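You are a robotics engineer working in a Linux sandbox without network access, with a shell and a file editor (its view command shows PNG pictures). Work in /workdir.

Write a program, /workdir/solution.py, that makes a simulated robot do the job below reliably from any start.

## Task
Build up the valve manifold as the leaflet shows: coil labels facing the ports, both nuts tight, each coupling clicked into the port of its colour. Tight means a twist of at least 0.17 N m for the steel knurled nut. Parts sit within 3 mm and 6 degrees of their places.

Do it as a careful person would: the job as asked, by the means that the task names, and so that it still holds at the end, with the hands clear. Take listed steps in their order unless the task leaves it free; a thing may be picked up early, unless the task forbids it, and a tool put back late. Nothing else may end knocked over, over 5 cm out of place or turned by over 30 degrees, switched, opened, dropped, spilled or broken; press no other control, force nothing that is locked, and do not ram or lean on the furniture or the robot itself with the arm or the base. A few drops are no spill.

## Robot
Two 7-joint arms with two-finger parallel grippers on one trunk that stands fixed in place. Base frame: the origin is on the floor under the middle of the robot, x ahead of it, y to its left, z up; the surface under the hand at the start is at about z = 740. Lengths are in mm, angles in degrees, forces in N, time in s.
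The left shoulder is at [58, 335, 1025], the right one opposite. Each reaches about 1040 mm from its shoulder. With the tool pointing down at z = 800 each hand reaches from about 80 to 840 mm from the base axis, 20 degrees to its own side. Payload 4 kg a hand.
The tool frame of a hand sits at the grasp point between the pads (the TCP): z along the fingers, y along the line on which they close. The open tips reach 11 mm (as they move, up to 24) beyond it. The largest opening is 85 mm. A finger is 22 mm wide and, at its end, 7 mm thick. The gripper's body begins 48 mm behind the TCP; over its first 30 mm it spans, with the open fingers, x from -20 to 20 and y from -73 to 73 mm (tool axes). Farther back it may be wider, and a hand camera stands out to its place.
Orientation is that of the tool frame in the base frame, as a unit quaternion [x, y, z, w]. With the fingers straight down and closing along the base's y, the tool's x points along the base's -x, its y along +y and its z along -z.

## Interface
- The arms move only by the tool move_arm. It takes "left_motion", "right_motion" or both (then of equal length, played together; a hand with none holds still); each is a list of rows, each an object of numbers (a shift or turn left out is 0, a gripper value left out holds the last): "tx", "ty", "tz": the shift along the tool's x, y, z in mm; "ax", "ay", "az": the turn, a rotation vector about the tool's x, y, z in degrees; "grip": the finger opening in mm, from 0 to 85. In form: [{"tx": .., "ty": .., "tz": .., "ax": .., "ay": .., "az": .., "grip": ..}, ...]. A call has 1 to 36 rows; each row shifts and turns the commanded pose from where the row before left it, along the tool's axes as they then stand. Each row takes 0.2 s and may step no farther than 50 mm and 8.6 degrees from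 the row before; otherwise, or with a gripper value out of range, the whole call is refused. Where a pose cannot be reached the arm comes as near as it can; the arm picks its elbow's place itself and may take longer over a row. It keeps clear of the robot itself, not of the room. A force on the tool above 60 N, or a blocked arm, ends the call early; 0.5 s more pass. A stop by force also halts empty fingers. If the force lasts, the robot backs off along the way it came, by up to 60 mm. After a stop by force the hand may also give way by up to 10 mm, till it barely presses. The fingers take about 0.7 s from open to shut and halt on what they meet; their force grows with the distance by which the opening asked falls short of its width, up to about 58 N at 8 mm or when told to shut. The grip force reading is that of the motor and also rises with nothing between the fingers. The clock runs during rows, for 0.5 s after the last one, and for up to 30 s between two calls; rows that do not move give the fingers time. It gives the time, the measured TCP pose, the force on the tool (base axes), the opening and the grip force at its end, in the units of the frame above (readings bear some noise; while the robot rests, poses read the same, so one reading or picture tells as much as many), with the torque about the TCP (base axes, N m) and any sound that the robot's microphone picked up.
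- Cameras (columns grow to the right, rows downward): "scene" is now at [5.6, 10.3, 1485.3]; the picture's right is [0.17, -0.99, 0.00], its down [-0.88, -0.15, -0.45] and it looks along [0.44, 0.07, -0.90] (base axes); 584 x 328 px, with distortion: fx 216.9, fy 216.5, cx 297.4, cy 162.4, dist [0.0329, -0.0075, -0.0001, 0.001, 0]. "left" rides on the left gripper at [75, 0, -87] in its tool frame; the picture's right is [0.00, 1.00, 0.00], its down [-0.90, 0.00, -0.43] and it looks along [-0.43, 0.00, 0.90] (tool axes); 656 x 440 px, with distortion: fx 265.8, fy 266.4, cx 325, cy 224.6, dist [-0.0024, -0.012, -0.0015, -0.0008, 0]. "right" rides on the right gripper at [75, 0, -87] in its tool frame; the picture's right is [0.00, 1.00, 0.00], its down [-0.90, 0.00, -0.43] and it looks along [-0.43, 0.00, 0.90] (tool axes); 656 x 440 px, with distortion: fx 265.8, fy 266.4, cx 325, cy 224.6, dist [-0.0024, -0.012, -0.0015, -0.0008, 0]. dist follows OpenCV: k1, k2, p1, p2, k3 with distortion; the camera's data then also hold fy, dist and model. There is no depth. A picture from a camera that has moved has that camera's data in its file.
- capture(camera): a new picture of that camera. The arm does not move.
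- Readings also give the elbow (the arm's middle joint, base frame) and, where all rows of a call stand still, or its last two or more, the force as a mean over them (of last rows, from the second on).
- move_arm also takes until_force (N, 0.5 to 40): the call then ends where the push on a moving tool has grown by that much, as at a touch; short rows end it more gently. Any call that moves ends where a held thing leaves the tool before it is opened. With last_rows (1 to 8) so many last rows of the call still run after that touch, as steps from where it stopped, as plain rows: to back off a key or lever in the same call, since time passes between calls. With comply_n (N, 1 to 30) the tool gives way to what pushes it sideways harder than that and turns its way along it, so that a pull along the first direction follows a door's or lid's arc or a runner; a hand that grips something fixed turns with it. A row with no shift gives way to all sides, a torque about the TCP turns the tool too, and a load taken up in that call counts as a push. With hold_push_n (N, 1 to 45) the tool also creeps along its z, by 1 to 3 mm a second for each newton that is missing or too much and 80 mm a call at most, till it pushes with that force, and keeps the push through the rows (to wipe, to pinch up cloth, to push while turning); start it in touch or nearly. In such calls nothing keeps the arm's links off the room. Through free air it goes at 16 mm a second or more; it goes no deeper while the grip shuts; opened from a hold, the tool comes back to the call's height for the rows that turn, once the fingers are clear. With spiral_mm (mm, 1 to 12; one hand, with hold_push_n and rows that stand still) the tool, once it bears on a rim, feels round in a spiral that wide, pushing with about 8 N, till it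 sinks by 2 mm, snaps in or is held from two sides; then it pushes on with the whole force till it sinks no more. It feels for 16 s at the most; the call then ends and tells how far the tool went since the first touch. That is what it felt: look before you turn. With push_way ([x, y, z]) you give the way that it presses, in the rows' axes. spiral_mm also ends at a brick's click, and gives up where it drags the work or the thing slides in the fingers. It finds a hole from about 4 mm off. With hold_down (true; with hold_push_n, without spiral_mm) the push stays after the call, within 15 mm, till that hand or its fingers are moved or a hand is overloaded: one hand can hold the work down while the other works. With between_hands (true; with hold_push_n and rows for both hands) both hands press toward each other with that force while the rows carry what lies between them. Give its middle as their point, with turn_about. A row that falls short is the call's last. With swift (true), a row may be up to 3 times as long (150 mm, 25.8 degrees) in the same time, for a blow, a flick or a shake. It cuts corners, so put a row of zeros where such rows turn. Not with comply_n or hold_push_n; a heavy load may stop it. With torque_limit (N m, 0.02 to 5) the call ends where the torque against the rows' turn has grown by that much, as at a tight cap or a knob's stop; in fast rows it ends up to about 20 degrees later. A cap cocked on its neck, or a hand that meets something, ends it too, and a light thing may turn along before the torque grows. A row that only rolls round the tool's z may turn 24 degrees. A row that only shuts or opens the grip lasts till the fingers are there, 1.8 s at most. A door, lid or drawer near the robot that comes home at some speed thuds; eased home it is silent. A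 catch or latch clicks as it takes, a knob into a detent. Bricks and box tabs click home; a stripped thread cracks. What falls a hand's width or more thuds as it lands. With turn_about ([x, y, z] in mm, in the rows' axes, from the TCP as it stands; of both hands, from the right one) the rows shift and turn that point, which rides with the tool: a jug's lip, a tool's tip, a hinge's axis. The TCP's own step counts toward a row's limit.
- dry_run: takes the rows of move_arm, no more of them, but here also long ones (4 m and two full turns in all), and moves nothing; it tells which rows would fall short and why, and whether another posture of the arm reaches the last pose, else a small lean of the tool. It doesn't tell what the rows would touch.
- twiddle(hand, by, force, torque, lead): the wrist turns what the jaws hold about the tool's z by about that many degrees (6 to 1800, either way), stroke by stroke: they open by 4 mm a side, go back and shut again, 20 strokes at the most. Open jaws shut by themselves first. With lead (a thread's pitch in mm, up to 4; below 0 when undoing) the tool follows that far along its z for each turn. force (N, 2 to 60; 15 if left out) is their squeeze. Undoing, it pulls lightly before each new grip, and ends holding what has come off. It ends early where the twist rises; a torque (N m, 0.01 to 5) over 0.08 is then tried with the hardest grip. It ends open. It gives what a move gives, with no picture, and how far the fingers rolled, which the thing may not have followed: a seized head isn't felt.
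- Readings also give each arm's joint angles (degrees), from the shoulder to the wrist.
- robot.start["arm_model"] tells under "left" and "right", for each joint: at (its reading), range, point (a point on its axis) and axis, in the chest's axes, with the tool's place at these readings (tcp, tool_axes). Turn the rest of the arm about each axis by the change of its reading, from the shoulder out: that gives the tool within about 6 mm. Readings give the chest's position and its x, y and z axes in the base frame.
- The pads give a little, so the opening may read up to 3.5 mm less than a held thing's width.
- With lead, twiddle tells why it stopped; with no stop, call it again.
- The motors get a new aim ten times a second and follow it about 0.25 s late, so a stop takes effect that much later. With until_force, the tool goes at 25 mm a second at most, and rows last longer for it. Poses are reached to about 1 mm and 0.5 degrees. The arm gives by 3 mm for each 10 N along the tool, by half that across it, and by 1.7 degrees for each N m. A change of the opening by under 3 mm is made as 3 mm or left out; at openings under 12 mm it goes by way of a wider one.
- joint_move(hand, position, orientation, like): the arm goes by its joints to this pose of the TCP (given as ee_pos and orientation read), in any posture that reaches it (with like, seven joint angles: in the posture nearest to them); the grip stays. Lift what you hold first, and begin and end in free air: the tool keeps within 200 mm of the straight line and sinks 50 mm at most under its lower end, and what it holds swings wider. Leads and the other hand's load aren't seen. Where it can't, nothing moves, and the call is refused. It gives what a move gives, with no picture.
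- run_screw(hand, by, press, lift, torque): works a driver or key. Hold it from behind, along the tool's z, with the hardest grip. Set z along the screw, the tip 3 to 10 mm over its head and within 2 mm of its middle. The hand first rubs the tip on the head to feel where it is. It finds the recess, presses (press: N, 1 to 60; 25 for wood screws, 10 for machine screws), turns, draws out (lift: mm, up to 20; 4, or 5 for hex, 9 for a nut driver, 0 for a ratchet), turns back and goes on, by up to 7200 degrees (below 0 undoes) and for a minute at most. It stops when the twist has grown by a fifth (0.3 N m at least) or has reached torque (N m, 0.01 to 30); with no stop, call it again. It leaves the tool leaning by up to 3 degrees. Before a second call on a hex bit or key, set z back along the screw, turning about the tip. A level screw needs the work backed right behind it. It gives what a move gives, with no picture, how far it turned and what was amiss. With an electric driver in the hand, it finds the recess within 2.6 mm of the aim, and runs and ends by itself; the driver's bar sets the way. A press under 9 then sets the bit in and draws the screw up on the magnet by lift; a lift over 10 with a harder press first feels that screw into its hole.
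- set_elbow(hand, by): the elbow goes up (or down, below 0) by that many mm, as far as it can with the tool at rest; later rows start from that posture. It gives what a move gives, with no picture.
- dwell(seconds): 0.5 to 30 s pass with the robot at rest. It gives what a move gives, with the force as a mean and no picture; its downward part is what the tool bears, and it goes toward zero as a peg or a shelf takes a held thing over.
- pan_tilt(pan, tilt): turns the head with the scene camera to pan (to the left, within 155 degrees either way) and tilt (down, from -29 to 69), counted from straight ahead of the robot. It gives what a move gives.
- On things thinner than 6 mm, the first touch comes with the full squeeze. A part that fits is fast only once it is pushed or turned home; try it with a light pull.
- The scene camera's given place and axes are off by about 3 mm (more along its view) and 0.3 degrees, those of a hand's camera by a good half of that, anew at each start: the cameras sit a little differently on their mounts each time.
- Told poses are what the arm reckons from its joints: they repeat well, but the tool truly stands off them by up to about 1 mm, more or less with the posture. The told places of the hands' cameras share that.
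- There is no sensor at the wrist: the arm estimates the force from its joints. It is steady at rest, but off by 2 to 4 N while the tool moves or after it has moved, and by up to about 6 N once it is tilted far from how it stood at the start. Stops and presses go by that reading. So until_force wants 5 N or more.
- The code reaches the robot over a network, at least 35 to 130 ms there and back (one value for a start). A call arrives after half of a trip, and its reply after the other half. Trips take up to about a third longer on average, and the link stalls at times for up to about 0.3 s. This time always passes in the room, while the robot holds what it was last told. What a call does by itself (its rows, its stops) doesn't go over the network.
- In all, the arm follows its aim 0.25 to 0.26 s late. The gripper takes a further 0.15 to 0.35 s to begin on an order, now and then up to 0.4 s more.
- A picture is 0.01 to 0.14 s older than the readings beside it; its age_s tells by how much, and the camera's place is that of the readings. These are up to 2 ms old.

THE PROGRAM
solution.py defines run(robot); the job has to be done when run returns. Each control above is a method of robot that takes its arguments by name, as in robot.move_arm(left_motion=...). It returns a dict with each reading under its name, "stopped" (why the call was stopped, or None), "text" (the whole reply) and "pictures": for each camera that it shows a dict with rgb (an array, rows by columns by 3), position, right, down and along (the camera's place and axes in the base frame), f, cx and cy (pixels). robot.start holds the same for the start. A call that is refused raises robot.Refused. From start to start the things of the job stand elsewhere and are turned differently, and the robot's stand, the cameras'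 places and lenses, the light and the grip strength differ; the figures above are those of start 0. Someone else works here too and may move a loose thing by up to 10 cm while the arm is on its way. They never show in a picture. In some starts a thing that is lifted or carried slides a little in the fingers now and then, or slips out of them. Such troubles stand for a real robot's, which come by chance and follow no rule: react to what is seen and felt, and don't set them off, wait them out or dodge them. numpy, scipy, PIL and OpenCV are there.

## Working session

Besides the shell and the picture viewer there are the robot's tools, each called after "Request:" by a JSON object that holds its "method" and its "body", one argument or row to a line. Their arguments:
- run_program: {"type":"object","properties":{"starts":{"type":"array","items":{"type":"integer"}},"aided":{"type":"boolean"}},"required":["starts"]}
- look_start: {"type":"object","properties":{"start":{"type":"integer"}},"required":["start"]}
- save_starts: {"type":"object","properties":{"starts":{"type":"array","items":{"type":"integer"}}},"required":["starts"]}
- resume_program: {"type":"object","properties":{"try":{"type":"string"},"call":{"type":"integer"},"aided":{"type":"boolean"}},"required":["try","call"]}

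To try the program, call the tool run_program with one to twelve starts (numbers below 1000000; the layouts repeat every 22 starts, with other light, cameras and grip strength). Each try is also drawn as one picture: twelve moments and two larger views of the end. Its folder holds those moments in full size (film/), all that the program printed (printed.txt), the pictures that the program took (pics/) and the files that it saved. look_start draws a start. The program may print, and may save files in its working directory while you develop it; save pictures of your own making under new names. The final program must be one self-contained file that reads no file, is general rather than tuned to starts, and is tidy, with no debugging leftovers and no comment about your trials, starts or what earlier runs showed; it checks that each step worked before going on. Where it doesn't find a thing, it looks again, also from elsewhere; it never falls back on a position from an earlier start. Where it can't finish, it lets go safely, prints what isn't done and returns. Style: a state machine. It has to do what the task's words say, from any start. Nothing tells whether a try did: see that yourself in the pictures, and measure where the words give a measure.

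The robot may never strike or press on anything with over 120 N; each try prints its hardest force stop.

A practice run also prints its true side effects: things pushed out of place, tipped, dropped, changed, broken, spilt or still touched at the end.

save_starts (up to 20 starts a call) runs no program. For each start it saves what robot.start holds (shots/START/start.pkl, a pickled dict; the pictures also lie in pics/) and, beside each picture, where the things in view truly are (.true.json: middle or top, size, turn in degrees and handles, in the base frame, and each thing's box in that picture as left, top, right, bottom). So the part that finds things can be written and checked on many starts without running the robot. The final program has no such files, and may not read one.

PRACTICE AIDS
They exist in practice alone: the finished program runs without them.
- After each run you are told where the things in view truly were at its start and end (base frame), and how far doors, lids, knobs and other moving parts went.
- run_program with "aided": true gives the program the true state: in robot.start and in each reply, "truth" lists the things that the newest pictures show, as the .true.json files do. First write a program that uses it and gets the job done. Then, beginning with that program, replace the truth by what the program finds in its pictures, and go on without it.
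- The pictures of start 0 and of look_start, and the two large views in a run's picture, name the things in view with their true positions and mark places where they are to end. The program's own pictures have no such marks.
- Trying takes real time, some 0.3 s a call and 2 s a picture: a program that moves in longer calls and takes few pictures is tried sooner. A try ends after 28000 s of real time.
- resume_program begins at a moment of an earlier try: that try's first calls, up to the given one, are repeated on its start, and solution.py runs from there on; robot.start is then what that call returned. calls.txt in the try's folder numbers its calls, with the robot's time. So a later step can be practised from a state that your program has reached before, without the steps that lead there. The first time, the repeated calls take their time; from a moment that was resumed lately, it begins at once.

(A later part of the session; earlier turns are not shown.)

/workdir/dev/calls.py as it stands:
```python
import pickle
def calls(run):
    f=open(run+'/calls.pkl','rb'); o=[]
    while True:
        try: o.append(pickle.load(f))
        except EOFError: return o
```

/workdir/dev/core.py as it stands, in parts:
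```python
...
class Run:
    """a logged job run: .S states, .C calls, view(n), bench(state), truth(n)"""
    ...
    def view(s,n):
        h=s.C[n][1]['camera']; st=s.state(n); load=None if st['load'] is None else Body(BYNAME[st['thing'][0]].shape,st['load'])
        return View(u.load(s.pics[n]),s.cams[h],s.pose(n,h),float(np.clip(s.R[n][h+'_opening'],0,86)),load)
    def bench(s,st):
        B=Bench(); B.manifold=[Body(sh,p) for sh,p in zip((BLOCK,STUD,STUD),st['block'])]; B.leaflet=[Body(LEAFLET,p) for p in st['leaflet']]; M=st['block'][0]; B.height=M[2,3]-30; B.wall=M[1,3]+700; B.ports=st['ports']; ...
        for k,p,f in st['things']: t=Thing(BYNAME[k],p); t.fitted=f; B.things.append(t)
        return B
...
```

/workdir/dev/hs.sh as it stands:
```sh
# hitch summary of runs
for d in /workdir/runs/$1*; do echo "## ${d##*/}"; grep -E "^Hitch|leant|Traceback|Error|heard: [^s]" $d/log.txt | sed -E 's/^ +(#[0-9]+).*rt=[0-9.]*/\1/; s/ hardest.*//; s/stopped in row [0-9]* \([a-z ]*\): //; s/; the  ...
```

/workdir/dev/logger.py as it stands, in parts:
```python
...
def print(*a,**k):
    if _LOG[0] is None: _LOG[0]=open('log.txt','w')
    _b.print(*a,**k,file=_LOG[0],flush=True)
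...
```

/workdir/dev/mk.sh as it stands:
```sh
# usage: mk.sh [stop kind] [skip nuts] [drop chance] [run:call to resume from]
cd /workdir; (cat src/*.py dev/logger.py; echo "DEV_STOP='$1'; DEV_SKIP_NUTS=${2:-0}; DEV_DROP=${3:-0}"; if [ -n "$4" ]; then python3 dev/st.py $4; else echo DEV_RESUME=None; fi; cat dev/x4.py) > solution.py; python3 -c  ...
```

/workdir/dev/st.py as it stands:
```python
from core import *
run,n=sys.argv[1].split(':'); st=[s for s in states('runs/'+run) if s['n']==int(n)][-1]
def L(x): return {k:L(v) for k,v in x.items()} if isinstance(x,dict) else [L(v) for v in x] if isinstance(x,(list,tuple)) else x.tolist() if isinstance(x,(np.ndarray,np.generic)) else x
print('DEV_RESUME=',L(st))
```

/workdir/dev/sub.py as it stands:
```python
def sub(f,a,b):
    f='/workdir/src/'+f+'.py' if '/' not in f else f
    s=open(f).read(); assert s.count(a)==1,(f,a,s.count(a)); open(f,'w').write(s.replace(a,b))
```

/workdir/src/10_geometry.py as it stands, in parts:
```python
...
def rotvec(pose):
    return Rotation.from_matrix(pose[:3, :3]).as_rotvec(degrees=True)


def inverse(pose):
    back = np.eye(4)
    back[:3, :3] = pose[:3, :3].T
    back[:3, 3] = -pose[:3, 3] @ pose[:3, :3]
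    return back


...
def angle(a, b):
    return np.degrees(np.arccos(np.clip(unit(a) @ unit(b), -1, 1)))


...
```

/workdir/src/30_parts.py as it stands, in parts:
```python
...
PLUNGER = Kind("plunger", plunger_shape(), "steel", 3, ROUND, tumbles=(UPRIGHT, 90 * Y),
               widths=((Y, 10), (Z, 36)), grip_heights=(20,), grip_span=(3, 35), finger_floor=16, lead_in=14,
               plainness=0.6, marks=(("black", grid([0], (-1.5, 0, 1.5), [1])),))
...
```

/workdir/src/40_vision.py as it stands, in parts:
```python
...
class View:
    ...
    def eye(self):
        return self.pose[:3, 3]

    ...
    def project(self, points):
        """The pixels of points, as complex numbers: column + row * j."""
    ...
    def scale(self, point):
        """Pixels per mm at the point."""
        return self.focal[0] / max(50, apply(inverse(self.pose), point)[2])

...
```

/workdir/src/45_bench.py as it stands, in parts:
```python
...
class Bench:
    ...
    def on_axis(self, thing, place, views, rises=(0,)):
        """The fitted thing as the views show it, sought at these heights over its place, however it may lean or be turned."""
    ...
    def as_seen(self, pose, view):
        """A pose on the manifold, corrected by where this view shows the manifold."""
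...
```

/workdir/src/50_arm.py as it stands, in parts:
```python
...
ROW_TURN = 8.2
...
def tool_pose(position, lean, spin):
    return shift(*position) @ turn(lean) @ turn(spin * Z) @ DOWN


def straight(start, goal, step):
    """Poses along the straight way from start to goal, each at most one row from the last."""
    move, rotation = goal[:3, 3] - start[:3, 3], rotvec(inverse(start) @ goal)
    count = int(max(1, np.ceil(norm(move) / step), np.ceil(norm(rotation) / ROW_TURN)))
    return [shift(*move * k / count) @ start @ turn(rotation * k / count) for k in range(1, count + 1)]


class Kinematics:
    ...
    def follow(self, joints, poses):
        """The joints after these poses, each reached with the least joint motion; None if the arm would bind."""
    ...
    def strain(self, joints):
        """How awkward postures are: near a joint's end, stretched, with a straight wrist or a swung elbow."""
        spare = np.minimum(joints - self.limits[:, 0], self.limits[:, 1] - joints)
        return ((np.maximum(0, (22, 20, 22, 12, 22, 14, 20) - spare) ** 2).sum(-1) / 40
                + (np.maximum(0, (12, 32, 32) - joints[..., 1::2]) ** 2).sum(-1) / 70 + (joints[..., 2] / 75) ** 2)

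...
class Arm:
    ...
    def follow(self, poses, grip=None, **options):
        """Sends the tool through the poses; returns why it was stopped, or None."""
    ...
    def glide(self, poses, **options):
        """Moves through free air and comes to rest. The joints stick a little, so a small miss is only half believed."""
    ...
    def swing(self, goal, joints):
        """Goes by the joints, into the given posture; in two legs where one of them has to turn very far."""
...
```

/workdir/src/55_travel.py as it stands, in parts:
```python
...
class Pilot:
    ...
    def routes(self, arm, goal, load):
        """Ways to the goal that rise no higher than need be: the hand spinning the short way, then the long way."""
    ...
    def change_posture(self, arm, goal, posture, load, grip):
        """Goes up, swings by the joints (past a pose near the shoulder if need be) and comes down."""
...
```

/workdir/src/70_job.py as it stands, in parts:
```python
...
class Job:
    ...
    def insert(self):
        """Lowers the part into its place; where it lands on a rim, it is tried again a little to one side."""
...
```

```bash
cd /workdir; cat > /tmp/e.py <<'E'
import sys; sys.path.insert(0,'/workdir/dev')
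from sub import sub
sub('55_travel','''the hand spinning the short way, then the long way."""''','''the hand spins the short way or the long way,
        and goes from one lean to the other at once or by way of upright."""''')
sub('55_travel','''        for swing in (short, short - 360 * np.sign(short)):
            count = int(max(norm(across) / (35 if load else 42), (abs(swing) + norm(end_lean - lean)) / ROW_TURN)) + 2
            line = [tool_pose(start + k * across, lean + k * (end_lean - lean), spin + k * swing)
                    for k in np.linspace(0, 1, count)]
''','''        for halfway, swing in product(((lean + end_lean) / 2, 0 * Z), (short, short - 360 * np.sign(short))):
            tilt = 2 * max(norm(halfway - lean), norm(halfway - end_lean))
            count = int(max(norm(across) / (35 if load else 42), (abs(swing) + tilt) / ROW_TURN)) + 2
            line = [tool_pose(start + k * across, halfway + abs(2 * k - 1) * ((lean if k < 0.5 else end_lean) - halfway),
                              spin + k * swing) for k in np.linspace(0, 1, count)]
''')
sub('55_travel','.max() > 100 or not','.max() > 80 or not')
sub('55_travel','''        for route in self.routes(arm, goal, load):
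            joints = kinematics.follow(arm.joints, route + straight(goal, pose, 20))
            if joints is not None and kinematics.strain(joints) < strain + 1:
                return arm.glide(route, grip=grip)
        for route in self.routes(arm, goal, load) if load else ():
            legs = self.legs(arm, route, posture, load)
            if legs:
                with suppress(Refusal):
                    for leg in legs:
                        arm.swing(*leg)
                    return None
                break
        return self.change_posture(arm, goal, posture, load, grip)
''','''        for route in self.routes(arm, goal, load):
            joints = kinematics.follow(arm.joints, route + straight(goal, pose, 20))
            if joints is not None and kinematics.strain(joints) < strain + 1:
                arm.glide(route, grip=grip)
                return
            legs = load and self.legs(arm, route, posture, load)
            if legs:
                with suppress(Refusal):
                    for leg in legs:
                        arm.swing(*leg)
                    return
                break
        self.change_posture(arm, goal, posture, load, grip)
''')
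E
python3 /tmp/e.py; time python3 dev/t_legs.py 021 022
```

```text
ok4:54/102/z846 ok4:41/129/z865 ok4:75/189/z865 ok4:73/205/z865 ok2:24/47/z893 ok5:35/136/z866 ok4:34/89/z865 ok5:58/151/z909 ok5:65/159/z865 ok6:36/127/z911 ok6:28/119/z865 ok4:41/98/z864 ok4:35/109/z885 ok8:35/237/z858 ok6:43/196/z910 ok6:43/171/z862 ok4:59/142/z862 ok5:29/132/z825 ok4:46/132/z827 ok3:31/74/z846 ok6:36/149/z864 ok7:57/230/z900 ok5:41/145/z862 ok6:28/117/z857 ok4:41/97/z864 ok3:36/91/z825 ok4:29/97/z825 
 214 421 left green coupling ['jump@3/6', 'jump@6/11', 'straininf@3/7', 'straininf@5/12']
ok4:42/138/z847 ok5:37/106/z866 ok7:28/175/z862 ok6:54/133/z871 ok5:52/145/z862 ok7:43/169/z863 ok5:48/133/z863 ok4:31/88/z887 ok7:35/176/z863 ok3:62/98/z828 ok6:36/155/z865 ok8:38/177/z863 ok7:44/143/z908 ok6:28/135/z864 ok6:35/148/z865 ok4:42/106/z866 ok7:44/178/z862 
 44 45
real	0m8.114s
user	0m7.588s
sys	0m0.116s
```

```bash
cd /workdir; bash dev/mk.sh none 0 0
```

```text
(no output)
```

Request:
{"method": "run_program", "body": {
  "starts": [312,313,314,315,316,317,318,319,320,321,322,323]
}}

```text
start 312: the program ran to its end; ended at 1553 s after 731 calls; force stops 0; side effects: none; picture: runs/027_start312/film.png
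truly, at the start (base frame, mm): valve plunger middle [399.0, 75.0, 758.0], turned -153.0 degrees; brass core tube middle [664.0, -59.0, 765.0], turned 48.0 degrees; black solenoid coil middle [657.0, -387.0, 758.0], turned 118.0 degrees; valve plunger middle [676.0, -264.0, 758.0], turned -19.0 degrees; brass core tube middle [473.0, -162.0, 765.0], turned 158.0 degrees; black solenoid coil middle [777.0, -440.0, 758.0], turned -15.0 degrees; valve plunger middle [525.0, 160.0, 758.0], turned 131.0 degrees; brass core tube middle [623.0, 199.0, 765.0], turned -32.0 degrees; black solenoid coil middle [413.0, -288.0, 758.0], turned 13.0 degrees; red clamp bar middle [710.0, -230.0, 746.0], turned -90.0 degrees; blue outlet coupling middle [479.0, -277.0, 748.0], turned -62.0 degrees; red outlet coupling middle [519.0, -137.0, 748.0], turned 69.0 degrees; green outlet coupling middle [419.0, -101.0, 748.0], turned -180.0 degrees; steel knurled nut middle [655.0, -508.0, 748.0], turned 158.0 degrees; steel knurled nut middle [724.0, -370.0, 748.0], turned 79.0 degrees; valve parts holder middle [555.0, 45.0, 749.0], turned -90.0 degrees
truly, at the end (base frame, mm): black solenoid coil middle [623.0, -156.0, 788.0], turned -90.0 degrees; black solenoid coil middle [623.0, -264.0, 788.0], turned -90.0 degrees; black solenoid coil middle [624.0, -210.0, 788.0], turned -90.0 degrees; red clamp bar middle [618.0, -211.0, 812.0], turned -90.0 degrees; blue outlet coupling middle [573.0, -156.0, 781.0], turned 179.0 degrees; red outlet coupling middle [573.0, -210.0, 781.0], turned -101.0 degrees; green outlet coupling middle [573.0, -264.0, 781.0], turned 169.0 degrees; steel knurled nut middle [617.0, -112.0, 827.0], turned -158.0 degrees; steel knurled nut middle [617.0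, -308.0, 826.0], turned 75.0 degrees; valve parts holder middle [555.0, 45.0, 749.0], turned -90.0 degrees
tasks left 0 hitches 7

start 313: the program ran to its end; ended at 1273 s after 549 calls; force stops 0; side effects: none; picture: runs/027_start313/film.png
truly, at the start (base frame, mm): valve plunger middle [726.0, 112.0, 758.0], turned -44.0 degrees; brass core tube middle [539.0, -117.0, 765.0], turned -99.0 degrees; black solenoid coil middle [666.0, -313.0, 758.0], turned -56.0 degrees; valve plunger middle [496.0, -55.0, 758.0], turned 10.0 degrees; brass core tube middle [547.0, -52.0, 765.0], turned 98.0 degrees; black solenoid coil middle [623.0, -441.0, 758.0], turned 81.0 degrees; valve plunger middle [678.0, 322.0, 758.0], turned 124.0 degrees; brass core tube middle [463.0, 113.0, 765.0], turned 119.0 degrees; black solenoid coil middle [462.0, -187.0, 758.0], turned -84.0 degrees; red clamp bar middle [775.0, -166.0, 746.0], turned 90.0 degrees; blue outlet coupling middle [456.0, 39.0, 748.0], turned -165.0 degrees; red outlet coupling middle [810.0, 251.0, 748.0], turned -82.0 degrees; green outlet coupling middle [543.0, 23.0, 748.0], turned 30.0 degrees; steel knurled nut middle [796.0, -329.0, 748.0], turned 174.0 degrees; steel knurled nut middle [575.0, -277.0, 748.0], turned -17.0 degrees; valve parts holder middle [605.0, 145.0, 749.0], turned -90.0 degrees
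truly, at the end (base frame, mm): black solenoid coil middle [674.0, -110.0, 788.0], turned -90.0 degrees; brass core tube middle [667.0, -57.0, 790.0], turned 83.0 degrees; black solenoid coil middle [673.0, -164.0, 788.0], turned -90.0 degrees; brass core tube middle [667.0, -110.0, 790.0], turned 103.0 degrees; black solenoid coil middle [674.0, -57.0, 788.0], turned -90.0 degrees; red clamp bar middle [667.0, -111.0, 812.0], turned 90.0 degrees; blue outlet coupling middle [622.0, -56.0, 781.0], turned 180.0 degrees; red outlet coupling middle [623.0, -110.0, 781.0], turned -170.0 degrees; green outlet coupling middle [623.0, -164.0, 781.0], turned 173.0 degrees; steel knurled nut middle [667.0, -208.0, 826.0], turned -159.0 degrees; steel knurled nut middle [667.0, -12.0, 826.0], turned 8.0 degrees; valve parts holder middle [605.0, 145.0, 749.0], turned -90.0 degrees
tasks left 0 hitches 1

start 314: the program ran to its end; ended at 1431 s after 558 calls; force stops 0; side effects: none; picture: runs/027_start314/film.png
truly, at the start (base frame, mm): valve plunger middle [544.0, -38.0, 758.0], turned -55.0 degrees; brass core tube middle [714.0, 10.0, 765.0], turned 127.0 degrees; black solenoid coil middle [719.0, -442.0, 758.0], turned -170.0 degrees; valve plunger middle [510.0, 35.0, 758.0], turned 67.0 degrees; brass core tube middle [349.0, 162.0, 765.0], turned -162.0 degrees; black solenoid coil middle [420.0, -384.0, 758.0], turned 169.0 degrees; valve plunger middle [649.0, 82.0, 758.0], turned -23.0 degrees; brass core tube middle [705.0, -157.0, 765.0], turned 152.0 degrees; black solenoid coil middle [674.0, -286.0, 758.0], turned 52.0 degrees; red clamp bar middle [415.0, -67.0, 746.0], turned 106.0 degrees; blue outlet coupling middle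 [715.0, 158.0, 748.0], turned 66.0 degrees; red outlet coupling middle [664.0, -105.0, 748.0], turned -37.0 degrees; green outlet coupling middle [663.0, -45.0, 748.0], turned -111.0 degrees; steel knurled nut middle [557.0, -327.0, 748.0], turned -175.0 degrees; steel knurled nut middle [381.0, -233.0, 748.0], turned 129.0 degrees; valve parts holder middle [555.0, 145.0, 749.0], turned -90.0 degrees
truly, at the end (base frame, mm): black solenoid coil middle [625.0, -55.0, 788.0], turned -90.0 degrees; black solenoid coil middle [624.0, -164.0, 788.0], turned -90.0 degrees; brass core tube middle [618.0, -56.0, 790.0], turned 168.0 degrees; black solenoid coil middle [624.0, -110.0, 788.0], turned -90.0 degrees; red clamp bar middle [618.0, -110.0, 812.0], turned 90.0 degrees; blue outlet coupling middle [573.0, -57.0, 781.0], turned -179.0 degrees; red outlet coupling middle [573.0, -109.0, 781.0], turned -34.0 degrees; green outlet coupling middle [574.0, -164.0, 781.0], turned -107.0 degrees; steel knurled nut middle [617.0, -12.0, 827.0], turned -157.0 degrees; steel knurled nut middle [617.0, -208.0, 826.0], turned 42.0 degrees; valve parts holder middle [555.0, 145.0, 749.0], turned -90.0 degrees
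tasks left 0 hitches 0

start 315: the program ran to its end; ended at 1577 s after 1012 calls; force stops 0; side effects: none; picture: runs/027_start315/film.png
truly, at the start (base frame, mm): valve plunger middle [512.0, 35.0, 758.0], turned -49.0 degrees; brass core tube middle [761.0, 38.0, 765.0], turned -21.0 degrees; black solenoid coil middle [568.0, -419.0, 758.0], turned -88.0 degrees; valve plunger middle [823.0, 97.0, 758.0], turned 111.0 degrees; brass core tube middle [412.0, -121.0, 765.0], turned 149.0 degrees; black solenoid coil middle [512.0, -224.0, 758.0], turned -98.0 degrees; valve plunger middle [482.0, -143.0, 758.0], turned 86.0 degrees; brass core tube middle [578.0, 193.0, 765.0], turned 70.0 degrees; black solenoid coil middle [688.0, -543.0, 758.0], turned 73.0 degrees; red clamp bar middle [736.0, -228.0, 746.0], turned 88.0 degrees; blue outlet coupling middle [693.0, 31.0, 748.0], turned -112.0 degrees; red outlet coupling middle [685.0, -36.0, 748.0], turned 50.0 degrees; green outlet coupling middle [514.0, -64.0, 748.0], turned -139.0 degrees; steel knurled nut middle [598.0, -369.0, 748.0], turned -160.0 degrees; steel knurled nut middle [690.0, -462.0, 748.0], turned -58.0 degrees; valve parts holder middle [605.0, 45.0, 749.0], turned -90.0 degrees
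truly, at the end (base frame, mm): valve plunger middle [667.0, -156.0, 774.0], turned -125.0 degrees; brass core tube middle [761.0, 38.0, 765.0], turned -21.0 degrees; black solenoid coil middle [568.0, -419.0, 758.0], turned -88.0 degrees; valve plunger middle [669.0, -265.0, 774.0], turned 123.0 degrees; brass core tube middle [412.0, -121.0, 765.0], turned 149.0 degrees; black solenoid coil middle [512.0, -224.0, 758.0], turned -98.0 degrees; valve plunger middle [667.0, -210.0, 774.0], turned 71.0 degrees; brass core tube middle [578.0, 193.0, 765.0], turned 70.0 degrees; black solenoid coil middle [688.0, -543.0, 758.0], turned 73.0 degrees; red clamp bar middle [462.0, 105.0, 746.0], turned 120.0 degrees; blue outlet coupling middle [693.0, 31.0, 748.0], turned -112.0 degrees; red outlet coupling middle [685.0, -36.0, 748.0], turned 50.0 degrees; green outlet coupling middle [514.0, -64.0, 748.0], turned -139.0 degrees; steel knurled nut middle [598.0, -369.0, 748.0], turned -160.0 degrees; steel knurled nut middle [690.0, -462.0, 748.0], turned -58.0 degrees; valve parts holder middle [605.0, 45.0, 749.0], turned -90.0 degrees
tasks left 21 hitches 11

start 316: the program ran to its end; ended at 1551 s after 630 calls; force stops 0; side effects: none; picture: runs/027_start316/film.png
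truly, at the start (base frame, mm): valve plunger middle [434.0, 35.0, 758.0], turned 26.0 degrees; brass core tube middle [636.0, 191.0, 765.0], turned -40.0 degrees; black solenoid coil middle [386.0, -61.0, 758.0], turned 24.0 degrees; valve plunger middle [767.0, 57.0, 758.0], turned -144.0 degrees; brass core tube middle [444.0, -42.0, 765.0], turned 51.0 degrees; black solenoid coil middle [748.0, -393.0, 758.0], turned 21.0 degrees; valve plunger middle [622.0, 320.0, 758.0], turned 79.0 degrees; brass core tube middle [751.0, 157.0, 765.0], turned 154.0 degrees; black solenoid coil middle [593.0, -294.0, 758.0], turned 10.0 degrees; red clamp bar middle [719.0, -118.0, 746.0], turned 91.0 degrees; blue outlet coupling middle [396.0, 223.0, 748.0], turned -171.0 degrees; red outlet coupling middle [437.0, 302.0, 748.0], turned -29.0 degrees; green outlet coupling middle [507.0, 53.0, 748.0], turned -140.0 degrees; steel knurled nut middle [673.0, -166.0, 748.0], turned -11.0 degrees; steel knurled nut middle [675.0, 51.0, 748.0], turned -165.0 degrees; valve parts holder middle [555.0, 195.0, 749.0], turned -90.0 degrees
truly, at the end (base frame, mm): brass core tube middle [617.0, -7.0, 790.0], turned -70.0 degrees; black solenoid coil middle [623.0, -7.0, 788.0], turned -90.0 degrees; brass core tube middle [617.0, -60.0, 790.0], turned 63.0 degrees; black solenoid coil middle [624.0, -114.0, 788.0], turned -90.0 degrees; brass core tube middle [617.0, -114.0, 790.0], turned 138.0 degrees; black solenoid coil middle [623.0, -60.0, 788.0], turned -89.0 degrees; red clamp bar middle [617.0, -61.0, 812.0], turned 90.0 degrees; blue outlet coupling middle [573.0, -6.0, 781.0], turned 171.0 degrees; red outlet coupling middle [573.0, -60.0, 781.0], turned 101.0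 degrees; green outlet coupling middle [573.0, -114.0, 781.0], turned 170.0 degrees; steel knurled nut middle [617.0, 38.0, 826.0], turned -126.0 degrees; steel knurled nut middle [617.0, -158.0, 826.0], turned -104.0 degrees; valve parts holder middle [555.0, 195.0, 749.0], turned -90.0 degrees
tasks left 0 hitches 3

start 317: the program ran to its end; ended at 1298 s after 535 calls; force stops 0; side effects: none; picture: runs/027_start317/film.png
truly, at the start (base frame, mm): valve plunger middle [469.0, -30.0, 758.0], turned 131.0 degrees; brass core tube middle [455.0, -75.0, 765.0], turned 155.0 degrees; black solenoid coil middle [400.0, -423.0, 758.0], turned 5.0 degrees; valve plunger middle [723.0, -74.0, 758.0], turned 31.0 degrees; brass core tube middle [534.0, -189.0, 765.0], turned 103.0 degrees; black solenoid coil middle [490.0, -251.0, 758.0], turned 158.0 degrees; valve plunger middle [383.0, 59.0, 758.0], turned 178.0 degrees; brass core tube middle [580.0, 161.0, 765.0], turned -20.0 degrees; black solenoid coil middle [700.0, -299.0, 758.0], turned -133.0 degrees; red clamp bar middle [844.0, 47.0, 746.0], turned -39.0 degrees; blue outlet coupling middle [672.0, -123.0, 748.0], turned 89.0 degrees; red outlet coupling middle [394.0, -2.0, 748.0], turned -115.0 degrees; green outlet coupling middle [706.0, 8.0, 748.0], turned 106.0 degrees; steel knurled nut middle [780.0, -179.0, 748.0], turned -46.0 degrees; steel knurled nut middle [497.0, -449.0, 748.0], turned -42.0 degrees; valve parts holder middle [555.0, 45.0, 749.0], turned -90.0 degrees
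truly, at the end (base frame, mm): brass core tube middle [617.0, -156.0, 790.0], turned 155.0 degrees; black solenoid coil middle [624.0, -264.0, 788.0], turned -90.0 degrees; black solenoid coil middle [624.0, -157.0, 788.0], turned -90.0 degrees; black solenoid coil middle [623.0, -210.0, 788.0], turned -89.0 degrees; red clamp bar middle [618.0, -210.0, 812.0], turned -90.0 degrees; blue outlet coupling middle [573.0, -156.0, 781.0], turned -33.0 degrees; red outlet coupling middle [572.0, -210.0, 781.0], turned -179.0 degrees; green outlet coupling middle [573.0, -264.0, 781.0], turned 165.0 degrees; steel knurled nut middle [617.0, -308.0, 826.0], turned -108.0 degrees; steel knurled nut middle [617.0, -112.0, 827.0], turned -8.0 degrees; valve parts holder middle [555.0, 45.0, 749.0], turned -90.0 degrees
tasks left 0 hitches 1

start 318: the program ran to its end; ended at 1775 s after 686 calls; force stops 0; side effects: none; picture: runs/027_start318/film.png
truly, at the start (base frame, mm): valve plunger middle [757.0, 50.0, 758.0], turned -167.0 degrees; brass core tube middle [469.0, -23.0, 765.0], turned 28.0 degrees; black solenoid coil middle [411.0, -185.0, 758.0], turned 99.0 degrees; valve plunger middle [763.0, -50.0, 758.0], turned -72.0 degrees; brass core tube middle [463.0, -249.0, 765.0], turned -167.0 degrees; black solenoid coil middle [397.0, -251.0, 758.0], turned 53.0 degrees; brass core tube middle [480.0, -152.0, 765.0], turned -28.0 degrees; black solenoid coil middle [508.0, -365.0, 758.0], turned -15.0 degrees; red clamp bar middle [721.0, -299.0, 746.0], turned -84.0 degrees; blue outlet coupling middle [721.0, -51.0, 748.0], turned 96.0 degrees; red outlet coupling middle [672.0, -252.0, 748.0], turned -88.0 degrees; green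 outlet coupling middle [531.0, -185.0, 748.0], turned -116.0 degrees; steel knurled nut middle [594.0, -384.0, 748.0], turned 69.0 degrees; steel knurled nut middle [424.0, -431.0, 748.0], turned -100.0 degrees; valve parts holder middle [555.0, 45.0, 749.0], turned -90.0 degrees
truly, at the end (base frame, mm): black solenoid coil middle [623.0, -210.0, 788.0], turned -90.0 degrees; black solenoid coil middle [624.0, -265.0, 788.0], turned -90.0 degrees; black solenoid coil middle [624.0, -156.0, 788.0], turned -90.0 degrees; red clamp bar middle [617.0, -209.0, 812.0], turned -90.0 degrees; blue outlet coupling middle [574.0, -156.0, 781.0], turned 124.0 degrees; red outlet coupling middle [572.0, -210.0, 781.0], turned -12.0 degrees; green outlet coupling middle [573.0, -264.0, 781.0], turned 16.0 degrees; steel knurled nut middle [617.0, -112.0, 827.0], turned 114.0 degrees; steel knurled nut middle [617.0, -308.0, 826.0], turned 161.0 degrees; valve parts holder middle [555.0, 45.0, 749.0], turned -90.0 degrees
tasks left 0 hitches 4

start 319: the program ran to its end; ended at 1309 s after 529 calls; force stops 0; side effects: none; picture: runs/027_start319/film.png
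truly, at the start (base frame, mm): valve plunger middle [471.0, -107.0, 758.0], turned -92.0 degrees; brass core tube middle [698.0, 214.0, 765.0], turned -119.0 degrees; black solenoid coil middle [435.0, -183.0, 758.0], turned 84.0 degrees; valve plunger middle [529.0, -109.0, 745.0], turned 80.0 degrees; brass core tube middle [695.0, 102.0, 765.0], turned -172.0 degrees; black solenoid coil middle [755.0, -468.0, 758.0], turned 16.0 degrees; valve plunger middle [709.0, -68.0, 758.0], turned -103.0 degrees; brass core tube middle [752.0, -89.0, 765.0], turned 4.0 degrees; black solenoid coil middle [440.0, -265.0, 758.0], turned 89.0 degrees; red clamp bar middle [683.0, -206.0, 746.0], turned -93.0 degrees; blue outlet coupling middle [486.0, -45.0, 748.0], turned -164.0 degrees; red outlet coupling middle [466.0, 115.0, 748.0], turned 96.0 degrees; green outlet coupling middle [652.0, 166.0, 748.0], turned 75.0 degrees; steel knurled nut middle [768.0, -35.0, 748.0], turned 25.0 degrees; steel knurled nut middle [614.0, -394.0, 748.0], turned -47.0 degrees; valve parts holder middle [555.0, 95.0, 749.0], turned -90.0 degrees
truly, at the end (base frame, mm): brass core tube middle [617.0, -214.0, 790.0], turned -104.0 degrees; black solenoid coil middle [624.0, -160.0, 788.0], turned -89.0 degrees; brass core tube middle [617.0, -160.0, 790.0], turned 142.0 degrees; black solenoid coil middle [623.0, -106.0, 788.0], turned -90.0 degrees; brass core tube middle [617.0, -106.0, 790.0], turned 32.0 degrees; black solenoid coil middle [623.0, -214.0, 788.0], turned -90.0 degrees; red clamp bar middle [617.0, -159.0, 812.0], turned -90.0 degrees; blue outlet coupling middle [573.0, -106.0, 781.0], turned -180.0 degrees; red outlet coupling middle [573.0, -160.0, 781.0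], turned 180.0 degrees; green outlet coupling middle [572.0, -214.0, 781.0], turned 179.0 degrees; steel knurled nut middle [617.0, -258.0, 826.0], turned -23.0 degrees; steel knurled nut middle [617.0, -62.0, 826.0], turned -56.0 degrees; valve parts holder middle [555.0, 95.0, 749.0], turned -90.0 degrees
tasks left 0 hitches 0

start 320: the program ran to its end; ended at 1512 s after 638 calls; force stops 0; side effects: none; picture: runs/027_start320/film.png
truly, at the start (base frame, mm): valve plunger middle [688.0, 46.0, 758.0], turned -21.0 degrees; brass core tube middle [768.0, -141.0, 765.0], turned 89.0 degrees; black solenoid coil middle [592.0, -499.0, 758.0], turned 20.0 degrees; valve plunger middle [559.0, -131.0, 758.0], turned 116.0 degrees; brass core tube middle [507.0, -30.0, 765.0], turned 56.0 degrees; black solenoid coil middle [397.0, -481.0, 758.0], turned -58.0 degrees; valve plunger middle [685.0, 11.0, 758.0], turned -84.0 degrees; brass core tube middle [822.0, 125.0, 765.0], turned 160.0 degrees; black solenoid coil middle [526.0, -249.0, 758.0], turned -32.0 degrees; red clamp bar middle [431.0, -132.0, 746.0], turned 147.0 degrees; blue outlet coupling middle [781.0, -27.0, 748.0], turned -103.0 degrees; red outlet coupling middle [752.0, 122.0, 748.0], turned 136.0 degrees; green outlet coupling middle [831.0, 42.0, 748.0], turned 77.0 degrees; steel knurled nut middle [695.0, -379.0, 748.0], turned -11.0 degrees; steel knurled nut middle [741.0, -189.0, 748.0], turned 106.0 degrees; valve parts holder middle [605.0, 45.0, 749.0], turned -90.0 degrees
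truly, at the end (base frame, mm): brass core tube middle [668.0, -210.0, 790.0], turned 91.0 degrees; black solenoid coil middle [674.0, -156.0, 788.0], turned -90.0 degrees; black solenoid coil middle [675.0, -264.0, 788.0], turned -90.0 degrees; black solenoid coil middle [675.0, -210.0, 788.0], turned -90.0 degrees; red clamp bar middle [668.0, -210.0, 812.0], turned 90.0 degrees; blue outlet coupling middle [623.0, -156.0, 781.0], turned 102.0 degrees; red outlet coupling middle [622.0, -210.0, 782.0], turned -17.0 degrees; green outlet coupling middle [623.0, -264.0, 781.0], turned 146.0 degrees; steel knurled nut middle [667.0, -112.0, 827.0], turned -1.0 degrees; steel knurled nut middle [667.0, -308.0, 826.0], turned -28.0 degrees; valve parts holder middle [605.0, 45.0, 749.0], turned -90.0 degrees
tasks left 0 hitches 0

start 321: the program ran to its end; ended at 1226 s after 517 calls; force stops 0; side effects: none; picture: runs/027_start321/film.png
truly, at the start (base frame, mm): valve plunger middle [679.0, -174.0, 758.0], turned 169.0 degrees; brass core tube middle [633.0, 17.0, 765.0], turned -88.0 degrees; black solenoid coil middle [590.0, -455.0, 758.0], turned 74.0 degrees; valve plunger middle [488.0, -199.0, 758.0], turned -142.0 degrees; brass core tube middle [640.0, 66.0, 765.0], turned 157.0 degrees; black solenoid coil middle [399.0, -255.0, 758.0], turned 137.0 degrees; valve plunger middle [526.0, -117.0, 758.0], turned 91.0 degrees; brass core tube middle [515.0, -149.0, 765.0], turned -179.0 degrees; black solenoid coil middle [767.0, -425.0, 758.0], turned 2.0 degrees; red clamp bar middle [728.0, -166.0, 746.0], turned -86.0 degrees; blue outlet coupling middle [468.0, -142.0, 748.0], turned 96.0 degrees; red outlet coupling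 middle [502.0, -292.0, 748.0], turned -49.0 degrees; green outlet coupling middle [791.0, 8.0, 748.0], turned 50.0 degrees; steel knurled nut middle [638.0, -529.0, 748.0], turned -125.0 degrees; steel knurled nut middle [576.0, -387.0, 748.0], turned -39.0 degrees; valve parts holder middle [555.0, 45.0, 749.0], turned -90.0 degrees
truly, at the end (base frame, mm): brass core tube middle [617.0, -210.0, 790.0], turned -102.0 degrees; black solenoid coil middle [623.0, -210.0, 788.0], turned -90.0 degrees; brass core tube middle [617.0, -264.0, 790.0], turned 97.0 degrees; black solenoid coil middle [625.0, -156.0, 788.0], turned -90.0 degrees; black solenoid coil middle [624.0, -264.0, 788.0], turned -90.0 degrees; red clamp bar middle [618.0, -210.0, 812.0], turned -90.0 degrees; blue outlet coupling middle [573.0, -156.0, 781.0], turned -180.0 degrees; red outlet coupling middle [573.0, -210.0, 781.0], turned 180.0 degrees; green outlet coupling middle [573.0, -264.0, 781.0], turned 165.0 degrees; steel knurled nut middle [617.0, -112.0, 826.0], turned -132.0 degrees; steel knurled nut middle [617.0, -308.0, 827.0], turned -52.0 degrees; valve parts holder middle [555.0, 45.0, 749.0], turned -90.0 degrees
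tasks left 0 hitches 1

start 322: the program ran to its end; ended at 1413 s after 606 calls; force stops 0; side effects: none; picture: runs/027_start322/film.png
truly, at the start (base frame, mm): valve plunger middle [545.0, 148.0, 758.0], turned 36.0 degrees; brass core tube middle [786.0, 49.0, 765.0], turned 6.0 degrees; black solenoid coil middle [720.0, -486.0, 758.0], turned -17.0 degrees; valve plunger middle [513.0, 156.0, 758.0], turned -112.0 degrees; brass core tube middle [508.0, -268.0, 765.0], turned -166.0 degrees; black solenoid coil middle [659.0, -608.0, 758.0], turned 6.0 degrees; valve plunger middle [769.0, -118.0, 758.0], turned 107.0 degrees; brass core tube middle [707.0, 9.0, 765.0], turned 118.0 degrees; black solenoid coil middle [585.0, -417.0, 758.0], turned -134.0 degrees; red clamp bar middle [724.0, -318.0, 746.0], turned -135.0 degrees; blue outlet coupling middle [598.0, 157.0, 748.0], turned 137.0 degrees; red outlet coupling middle [652.0, -88.0, 748.0], turned -26.0 degrees; green outlet coupling middle [710.0, -106.0, 748.0], turned 65.0 degrees; steel knurled nut middle [439.0, -123.0, 748.0], turned -132.0 degrees; steel knurled nut middle [595.0, -514.0, 748.0], turned 41.0 degrees; valve parts holder middle [555.0, 45.0, 749.0], turned -90.0 degrees
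truly, at the end (base frame, mm): black solenoid coil middle [624.0, -210.0, 788.0], turned -90.0 degrees; black solenoid coil middle [623.0, -264.0, 788.0], turned -90.0 degrees; black solenoid coil middle [624.0, -156.0, 788.0], turned -90.0 degrees; red clamp bar middle [618.0, -210.0, 812.0], turned -90.0 degrees; blue outlet coupling middle [573.0, -156.0, 781.0], turned -38.0 degrees; red outlet coupling middle [573.0, -210.0, 781.0], turned 177.0 degrees; green outlet coupling middle [574.0, -264.0, 781.0], turned 34.0 degrees; steel knurled nut middle [617.0, -308.0, 826.0], turned 166.0 degrees; steel knurled nut middle [617.0, -112.0, 826.0], turned 87.0 degrees; valve parts holder middle [555.0, 45.0, 749.0], turned -90.0 degrees
tasks left 0 hitches 0

start 323: the program ran to its end; ended at 1327 s after 533 calls; force stops 0; side effects: none; picture: runs/027_start323/film.png
truly, at the start (base frame, mm): valve plunger middle [719.0, -45.0, 758.0], turned -159.0 degrees; brass core tube middle [335.0, 74.0, 765.0], turned -131.0 degrees; black solenoid coil middle [691.0, -167.0, 758.0], turned 166.0 degrees; valve plunger middle [669.0, 162.0, 758.0], turned 150.0 degrees; brass core tube middle [651.0, 57.0, 765.0], turned -55.0 degrees; black solenoid coil middle [636.0, -360.0, 758.0], turned -128.0 degrees; valve plunger middle [477.0, -74.0, 758.0], turned 154.0 degrees; brass core tube middle [755.0, -15.0, 765.0], turned -154.0 degrees; black solenoid coil middle [756.0, -337.0, 758.0], turned 59.0 degrees; red clamp bar middle [525.0, -199.0, 746.0], turned -96.0 degrees; blue outlet coupling middle [482.0, 23.0, 748.0], turned -121.0 degrees; red outlet coupling middle [418.0, 114.0, 748.0], turned -4.0 degrees; green outlet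 coupling middle [735.0, 141.0, 748.0], turned 127.0 degrees; steel knurled nut middle [771.0, -256.0, 748.0], turned -177.0 degrees; steel knurled nut middle [454.0, -414.0, 748.0], turned 148.0 degrees; valve parts holder middle [555.0, 145.0, 749.0], turned -90.0 degrees
truly, at the end (base frame, mm): brass core tube middle [617.0, -110.0, 790.0], turned -161.0 degrees; black solenoid coil middle [625.0, -164.0, 788.0], turned -90.0 degrees; brass core tube middle [617.0, -56.0, 790.0], turned -56.0 degrees; black solenoid coil middle [624.0, -56.0, 788.0], turned -90.0 degrees; brass core tube middle [618.0, -164.0, 790.0], turned 161.0 degrees; black solenoid coil middle [623.0, -110.0, 788.0], turned -90.0 degrees; red clamp bar middle [618.0, -110.0, 812.0], turned -90.0 degrees; blue outlet coupling middle [573.0, -56.0, 781.0], turned -180.0 degrees; red outlet coupling middle [573.0, -109.0, 781.0], turned 180.0 degrees; green outlet coupling middle [574.0, -164.0, 781.0], turned -35.0 degrees; steel knurled nut middle [617.0, -208.0, 826.0], turned 159.0 degrees; steel knurled nut middle [617.0, -12.0, 827.0], turned 159.0 degrees; valve parts holder middle [555.0, 145.0, 749.0], turned -90.0 degrees
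tasks left 0 hitches 0
```

```bash
cd /workdir; bash dev/hs.sh 027 | cut -c1-110; grep -v "^ *#" runs/027_start315/log.txt | grep -E "^Hitch|^ (seek|plan|SITS|as_seen|lower)" | grep -B22 -A6 -m1 "does not sit" | sed 's/| last.*//' | cut -c1-170
```

```text
## 027_start312
      1 Hitch: the plunger is not where it was
      3 Hitch: the green coupling did not click
      1 Hitch: the green coupling stands 4.0 mm over its seat
      1 Hitch: the red coupling is not where it was
      1 Hitch: joint_move was refused: it found no way there; nothing moved
## 027_start313
      1 Hitch: the green coupling did not click
## 027_start314
## 027_start315
      1 Hitch: the plunger does not sit in its place
      2 Hitch: the plunger is not where it was
      2 Hitch: no plunger is found within reach
      1 Hitch: the fingers missed the plunger
      5 Hitch: no plunger is found within reach
## 027_start316
      2 Hitch: the nut is not where it was
      1 Hitch: the green coupling is not where it was
## 027_start317
      1 Hitch: the right hand was stopped: the held thing left the tool
## 027_start318
      1 #89 heard: thud the held thing left the tool
      1 Hitch: the left hand was stopped: the held thing left the tool
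      1 Hitch: the right hand was stopped: the held thing left the tool
      1 Hitch: the left hand was stopped: the held thing left the tool
      1 Hitch: the blue coupling is not where it was
## 027_start319
## 027_start320
## 027_start321
      1 Hitch: the nut is not where it was
## 027_start322
## 027_start323
 lower short -0.5 lat [0.1,-0.4]
 as_seen [666.8,-156.2,756.5] [-0.2,0.1,-0.1]
 lower short 7.8 lat [0.5,0.3]
 as_seen [666.9,-156.1,756.4] [-0.1,0.2,-0.2]
 SITS True 1 plunger 0.70 [0.1,0.2,1.2] [-0.2,0.1,-0.0]
 plan 3s plunger[481.9,-143.9,758.6]/0:0.70 home=True  right w10 lean 0/0 cost 0.1,5.3 to [666.9,-210.3,796.7]
 lower short -0.3 lat [0.2,-0.0]
 lower short -0.9 lat [-0.4,0.2]
 as_seen [667.2,-210.0,756.5] [0.2,0.3,-0.1]
 lower short 8.1 lat [0.0,0.2]
 as_seen [666.9,-210.1,756.5] [-0.1,0.2,-0.0]
 SITS True 1 plunger 0.58 [0.0,0.2,-0.4] [-0.3,0.0,0.0]
 plan 2s plunger[823.9,96.0,758.6]/0:0.64 home=True  left w10 lean 30/30 cost 1.4,6.9 to [655.7,-257.9,798.9]
 lower short -0.6 lat [-0.5,-0.5]
 lower short -0.4 lat [-0.7,0.2]
 as_seen [667.4,-264.9,757.3] [0.5,-0.5,0.7]
 lower short 15.0 lat [0.8,0.2]
 lower short 6.0 lat [0.7,-0.3]
 as_seen [667.4,-264.9,757.5] [0.5,-0.6,0.9]
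 SITS False 1 plunger 0.20 [0.8,0.1,0.1] [0.0,0.5,-0.0]
 as_seen [666.8,-264.2,756.5] [-0.1,0.1,-0.0]
 SITS False 4 plunger 0.12 [0.2,0.2,1.5] [-0.2,0.2,0.0]
Hitch: the plunger does not sit in its place
 seek 5 3s missing ['plunger'] doubts plunger[661.9,-261.9,788.6]/0:0.42 plunger[670.7,-275.5,775.3]/90:0.32 
 seek 4 1s missing [] doubts 
 plan 5s plunger[695.6,-286.8,745.3]/90:0.57 home=False  right w36 lean 0/0 cost 15.8,6.7 to [468.4,108.7,764.2]
Hitch: the plunger is not where it was
 seek 5 3s missing ['plunger'] doubts plunger[574.9,-397.5,745.3]/90:0.39 plunger[535.0,-215.3,758.6]/0:0.36 plunger[676.5,-271.5,775.3]/90:0.31 
 seek 4 1s missing ['plunger'] doubts 
```

```bash
cd /workdir; grep -B32 -m1 "does not sit" runs/027_start315/log.txt | grep -E "#|==" | sed -E 's/ T=\[[^]]*\]//; s/ j=\[[^]]*\]//' | cut -c1-125 | sed -n 3,16p; n=$(grep -A1 "== verify" runs/027_start315/log.txt | grep capture | sed -n 3p | grep -oE "#[0-9]+" | tr -d '#'); cat > /tmp/q.py <<E
import sys; sys.path.insert(0,'/workdir/dev')
from core import *
R=Run('027_start315'); caps=[c for c in R.caps if c>=$n][:5]; p=np.array([667,-264,778.]); ims=[]
for c in caps:
    v=R.view(c); q=v.project(p); r=int(35*v.scale(p)); im=cv2.getRectSubPix(v.rgb[...,::-1].copy(),(2*r,2*r),(float(q.real),float(q.imag))); ims.append(cv2.resize(im,(300,300),interpolation=cv2.INTER_CUBIC)); print(v.eye.round())
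cv2.imwrite('view/a.png',np.hstack(ims))
E
python3 /tmp/q.py
```

```text
   #102 t=184.7  l {12,until_force: 12.0} p=[657.7,-259.1,797.4] yaw=-209.7 tilt=30.0 F=[2.0,-2.6,1.8] o=9.9 g=48.6 rt=2.3 st
   #103 t=185.4  l {1} p=[657.6,-259.1,797.4] yaw=-209.7 tilt=30.0 F=[2.1,-2.9,1.6] o=9.9 g=49.2 rt=0.6
   #104 t=186.8  l {1} p=[656.1,-258.6,797.5] yaw=-209.7 tilt=30.0 F=[1.5,-2.7,0.2] o=18.3 g=0.0 rt=1.0
   #105 t=188.6  l {6} p=[656.7,-259.0,857.3] yaw=-209.8 tilt=30.1 F=[-0.1,-2.1,0.0] o=18.3 g=0.1 rt=1.1
== verify fit plunger
   #106 capture left pic38
== examine fit plunger
   #107 t=193.2  l {19} p=[419.5,350.8,1008.6] yaw=-210.1 tilt=0.5 F=[0.2,-2.2,1.0] o=18.3 g=0.0 rt=2.0
   #108 t=195.1  r {2} p=[381.8,-591.0,1011.4] yaw=-149.5 tilt=0.2 F=[0.3,-0.4,-0.7] o=85.2 g=0.0 rt=1.0
   #109 t=201.8 joint_move r {position: [491.11,-442.72,947.7],like: [6.95,22.83,39.36,103.35,-29.94,57.64,-49.76],orientatio
   #110 t=208.6 joint_move r {position: [569.81,-335.0,983.96],like: [53.7,29.07,79.52,113.41,-60.08,44.98,-169.03],orientati
   #111 t=211.0  r {9} p=[594.2,-335.6,844.2] yaw=-41.0 tilt=30.1 F=[1.9,0.6,0.7] o=85.2 g=0.1 rt=1.3
   #112 capture right pic39
   #113 t=213.6  r {9} p=[557.8,-334.6,983.7] yaw=-41.0 tilt=30.1 F=[0.7,1.2,-0.3] o=85.2 g=0.1 rt=1.2
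[ 674. -271.  972.]
[ 503. -285.  895.]
[ 616. -320.  931.]
[ 682. -219.  918.]
[ 683. -176.  931.]
```

View /workdir/view/a.png

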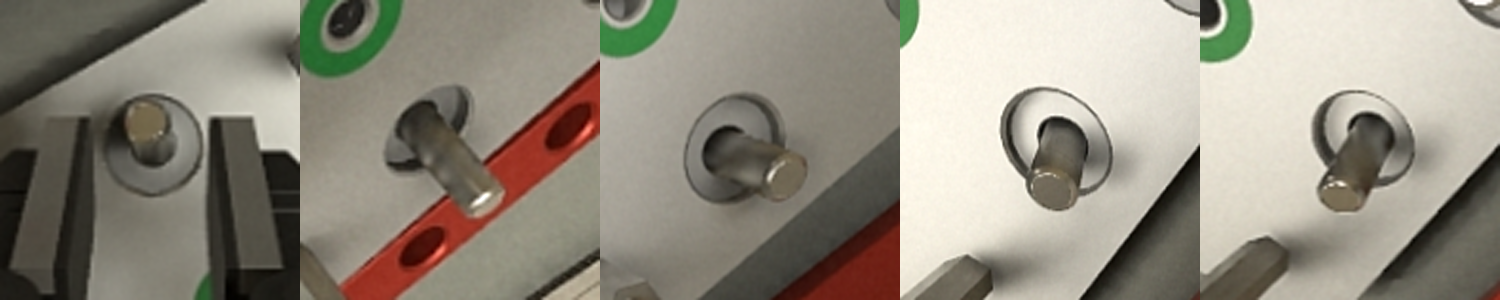

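```bash
cd /workdir; cat > dev/t_plean.py <<'E'
from core import *
PLUNGER.looseness=(8,8,0); o=[]
for run in sorted(sum([glob.glob('runs/'+a+'*') for a in sys.argv[1:]],[])):
    R=Run(run)
    for i,st in enumerate(R.S[:-1]):
        if st['state'] not in('verify','examine') or st['slot'][2,3]>757.5: continue
        caps=[c for c in R.caps if st['n']<c<=R.S[i+1]['n']]
        B=R.bench(st); t=[t for t in B.things if t.fitted and norm((t.pose-st['slot'])[:3,3])<3]
        if not t or t[0].kind is not PLUNGER or not caps: continue
        V=[R.view(c) for c in caps]; place=B.as_seen(st['slot'],V[0]); p=B.on_axis(t[0],place,V,(0,) if len(V)==1 else np.arange(0,22,3)); off=inverse(place)@p.pose
        a=angle(off[:3,2],Z); o.append(round(a))
        if a>2.5 or p.match<.45: print(run[-7:],len(V),'%.2f'%p.match,off[:3,3].round(1),rotvec(off).round(1))
print(np.bincount(o))
E
python3 dev/t_plean.py 020 021 022 027
```

```text
tart116 1 0.26 [ 0.  -0.1 -0. ] [7.2 0.4 0. ]
tart116 1 0.55 [ 0.1 -0.   0.6] [4.7 0.2 0. ]
tart203 1 0.40 [-0.2 -0.1 -0.3] [-5.7  2.5  0. ]
tart204 1 0.60 [-0.3 -0.1 -0.1] [ 0.8 -3.2  0. ]
tart209 1 0.65 [ 0.1 -0.1  0.6] [ 3.8 -2.5  0. ]
tart212 1 0.55 [ 0.1 -0.1  0. ] [-0.6 -3.1 -0. ]
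tart212 1 0.40 [ 0.  -0.1  0.9] [ 4.  -0.4 -0. ]
tart315 1 0.71 [0.1 0.  0.6] [-9.   3.3  0.1]
tart315 4 0.71 [-0.3 -0.4  0.5] [-10.1   4.    0.1]
tart317 1 0.42 [ 0.  -0.  -0.3] [ 0.3  0.1 -0. ]
tart317 1 0.62 [ 0.  -0.1  0.8] [ 0.1 -3.   0. ]
tart319 1 0.64 [0.  0.  0.4] [ 3.5 -2.6  0. ]
tart322 1 0.60 [ 0.2 -0.1  0.9] [ 2.7 -1.  -0. ]
[22 81 12  4  2  2  1  1  0  0  1  1]
```

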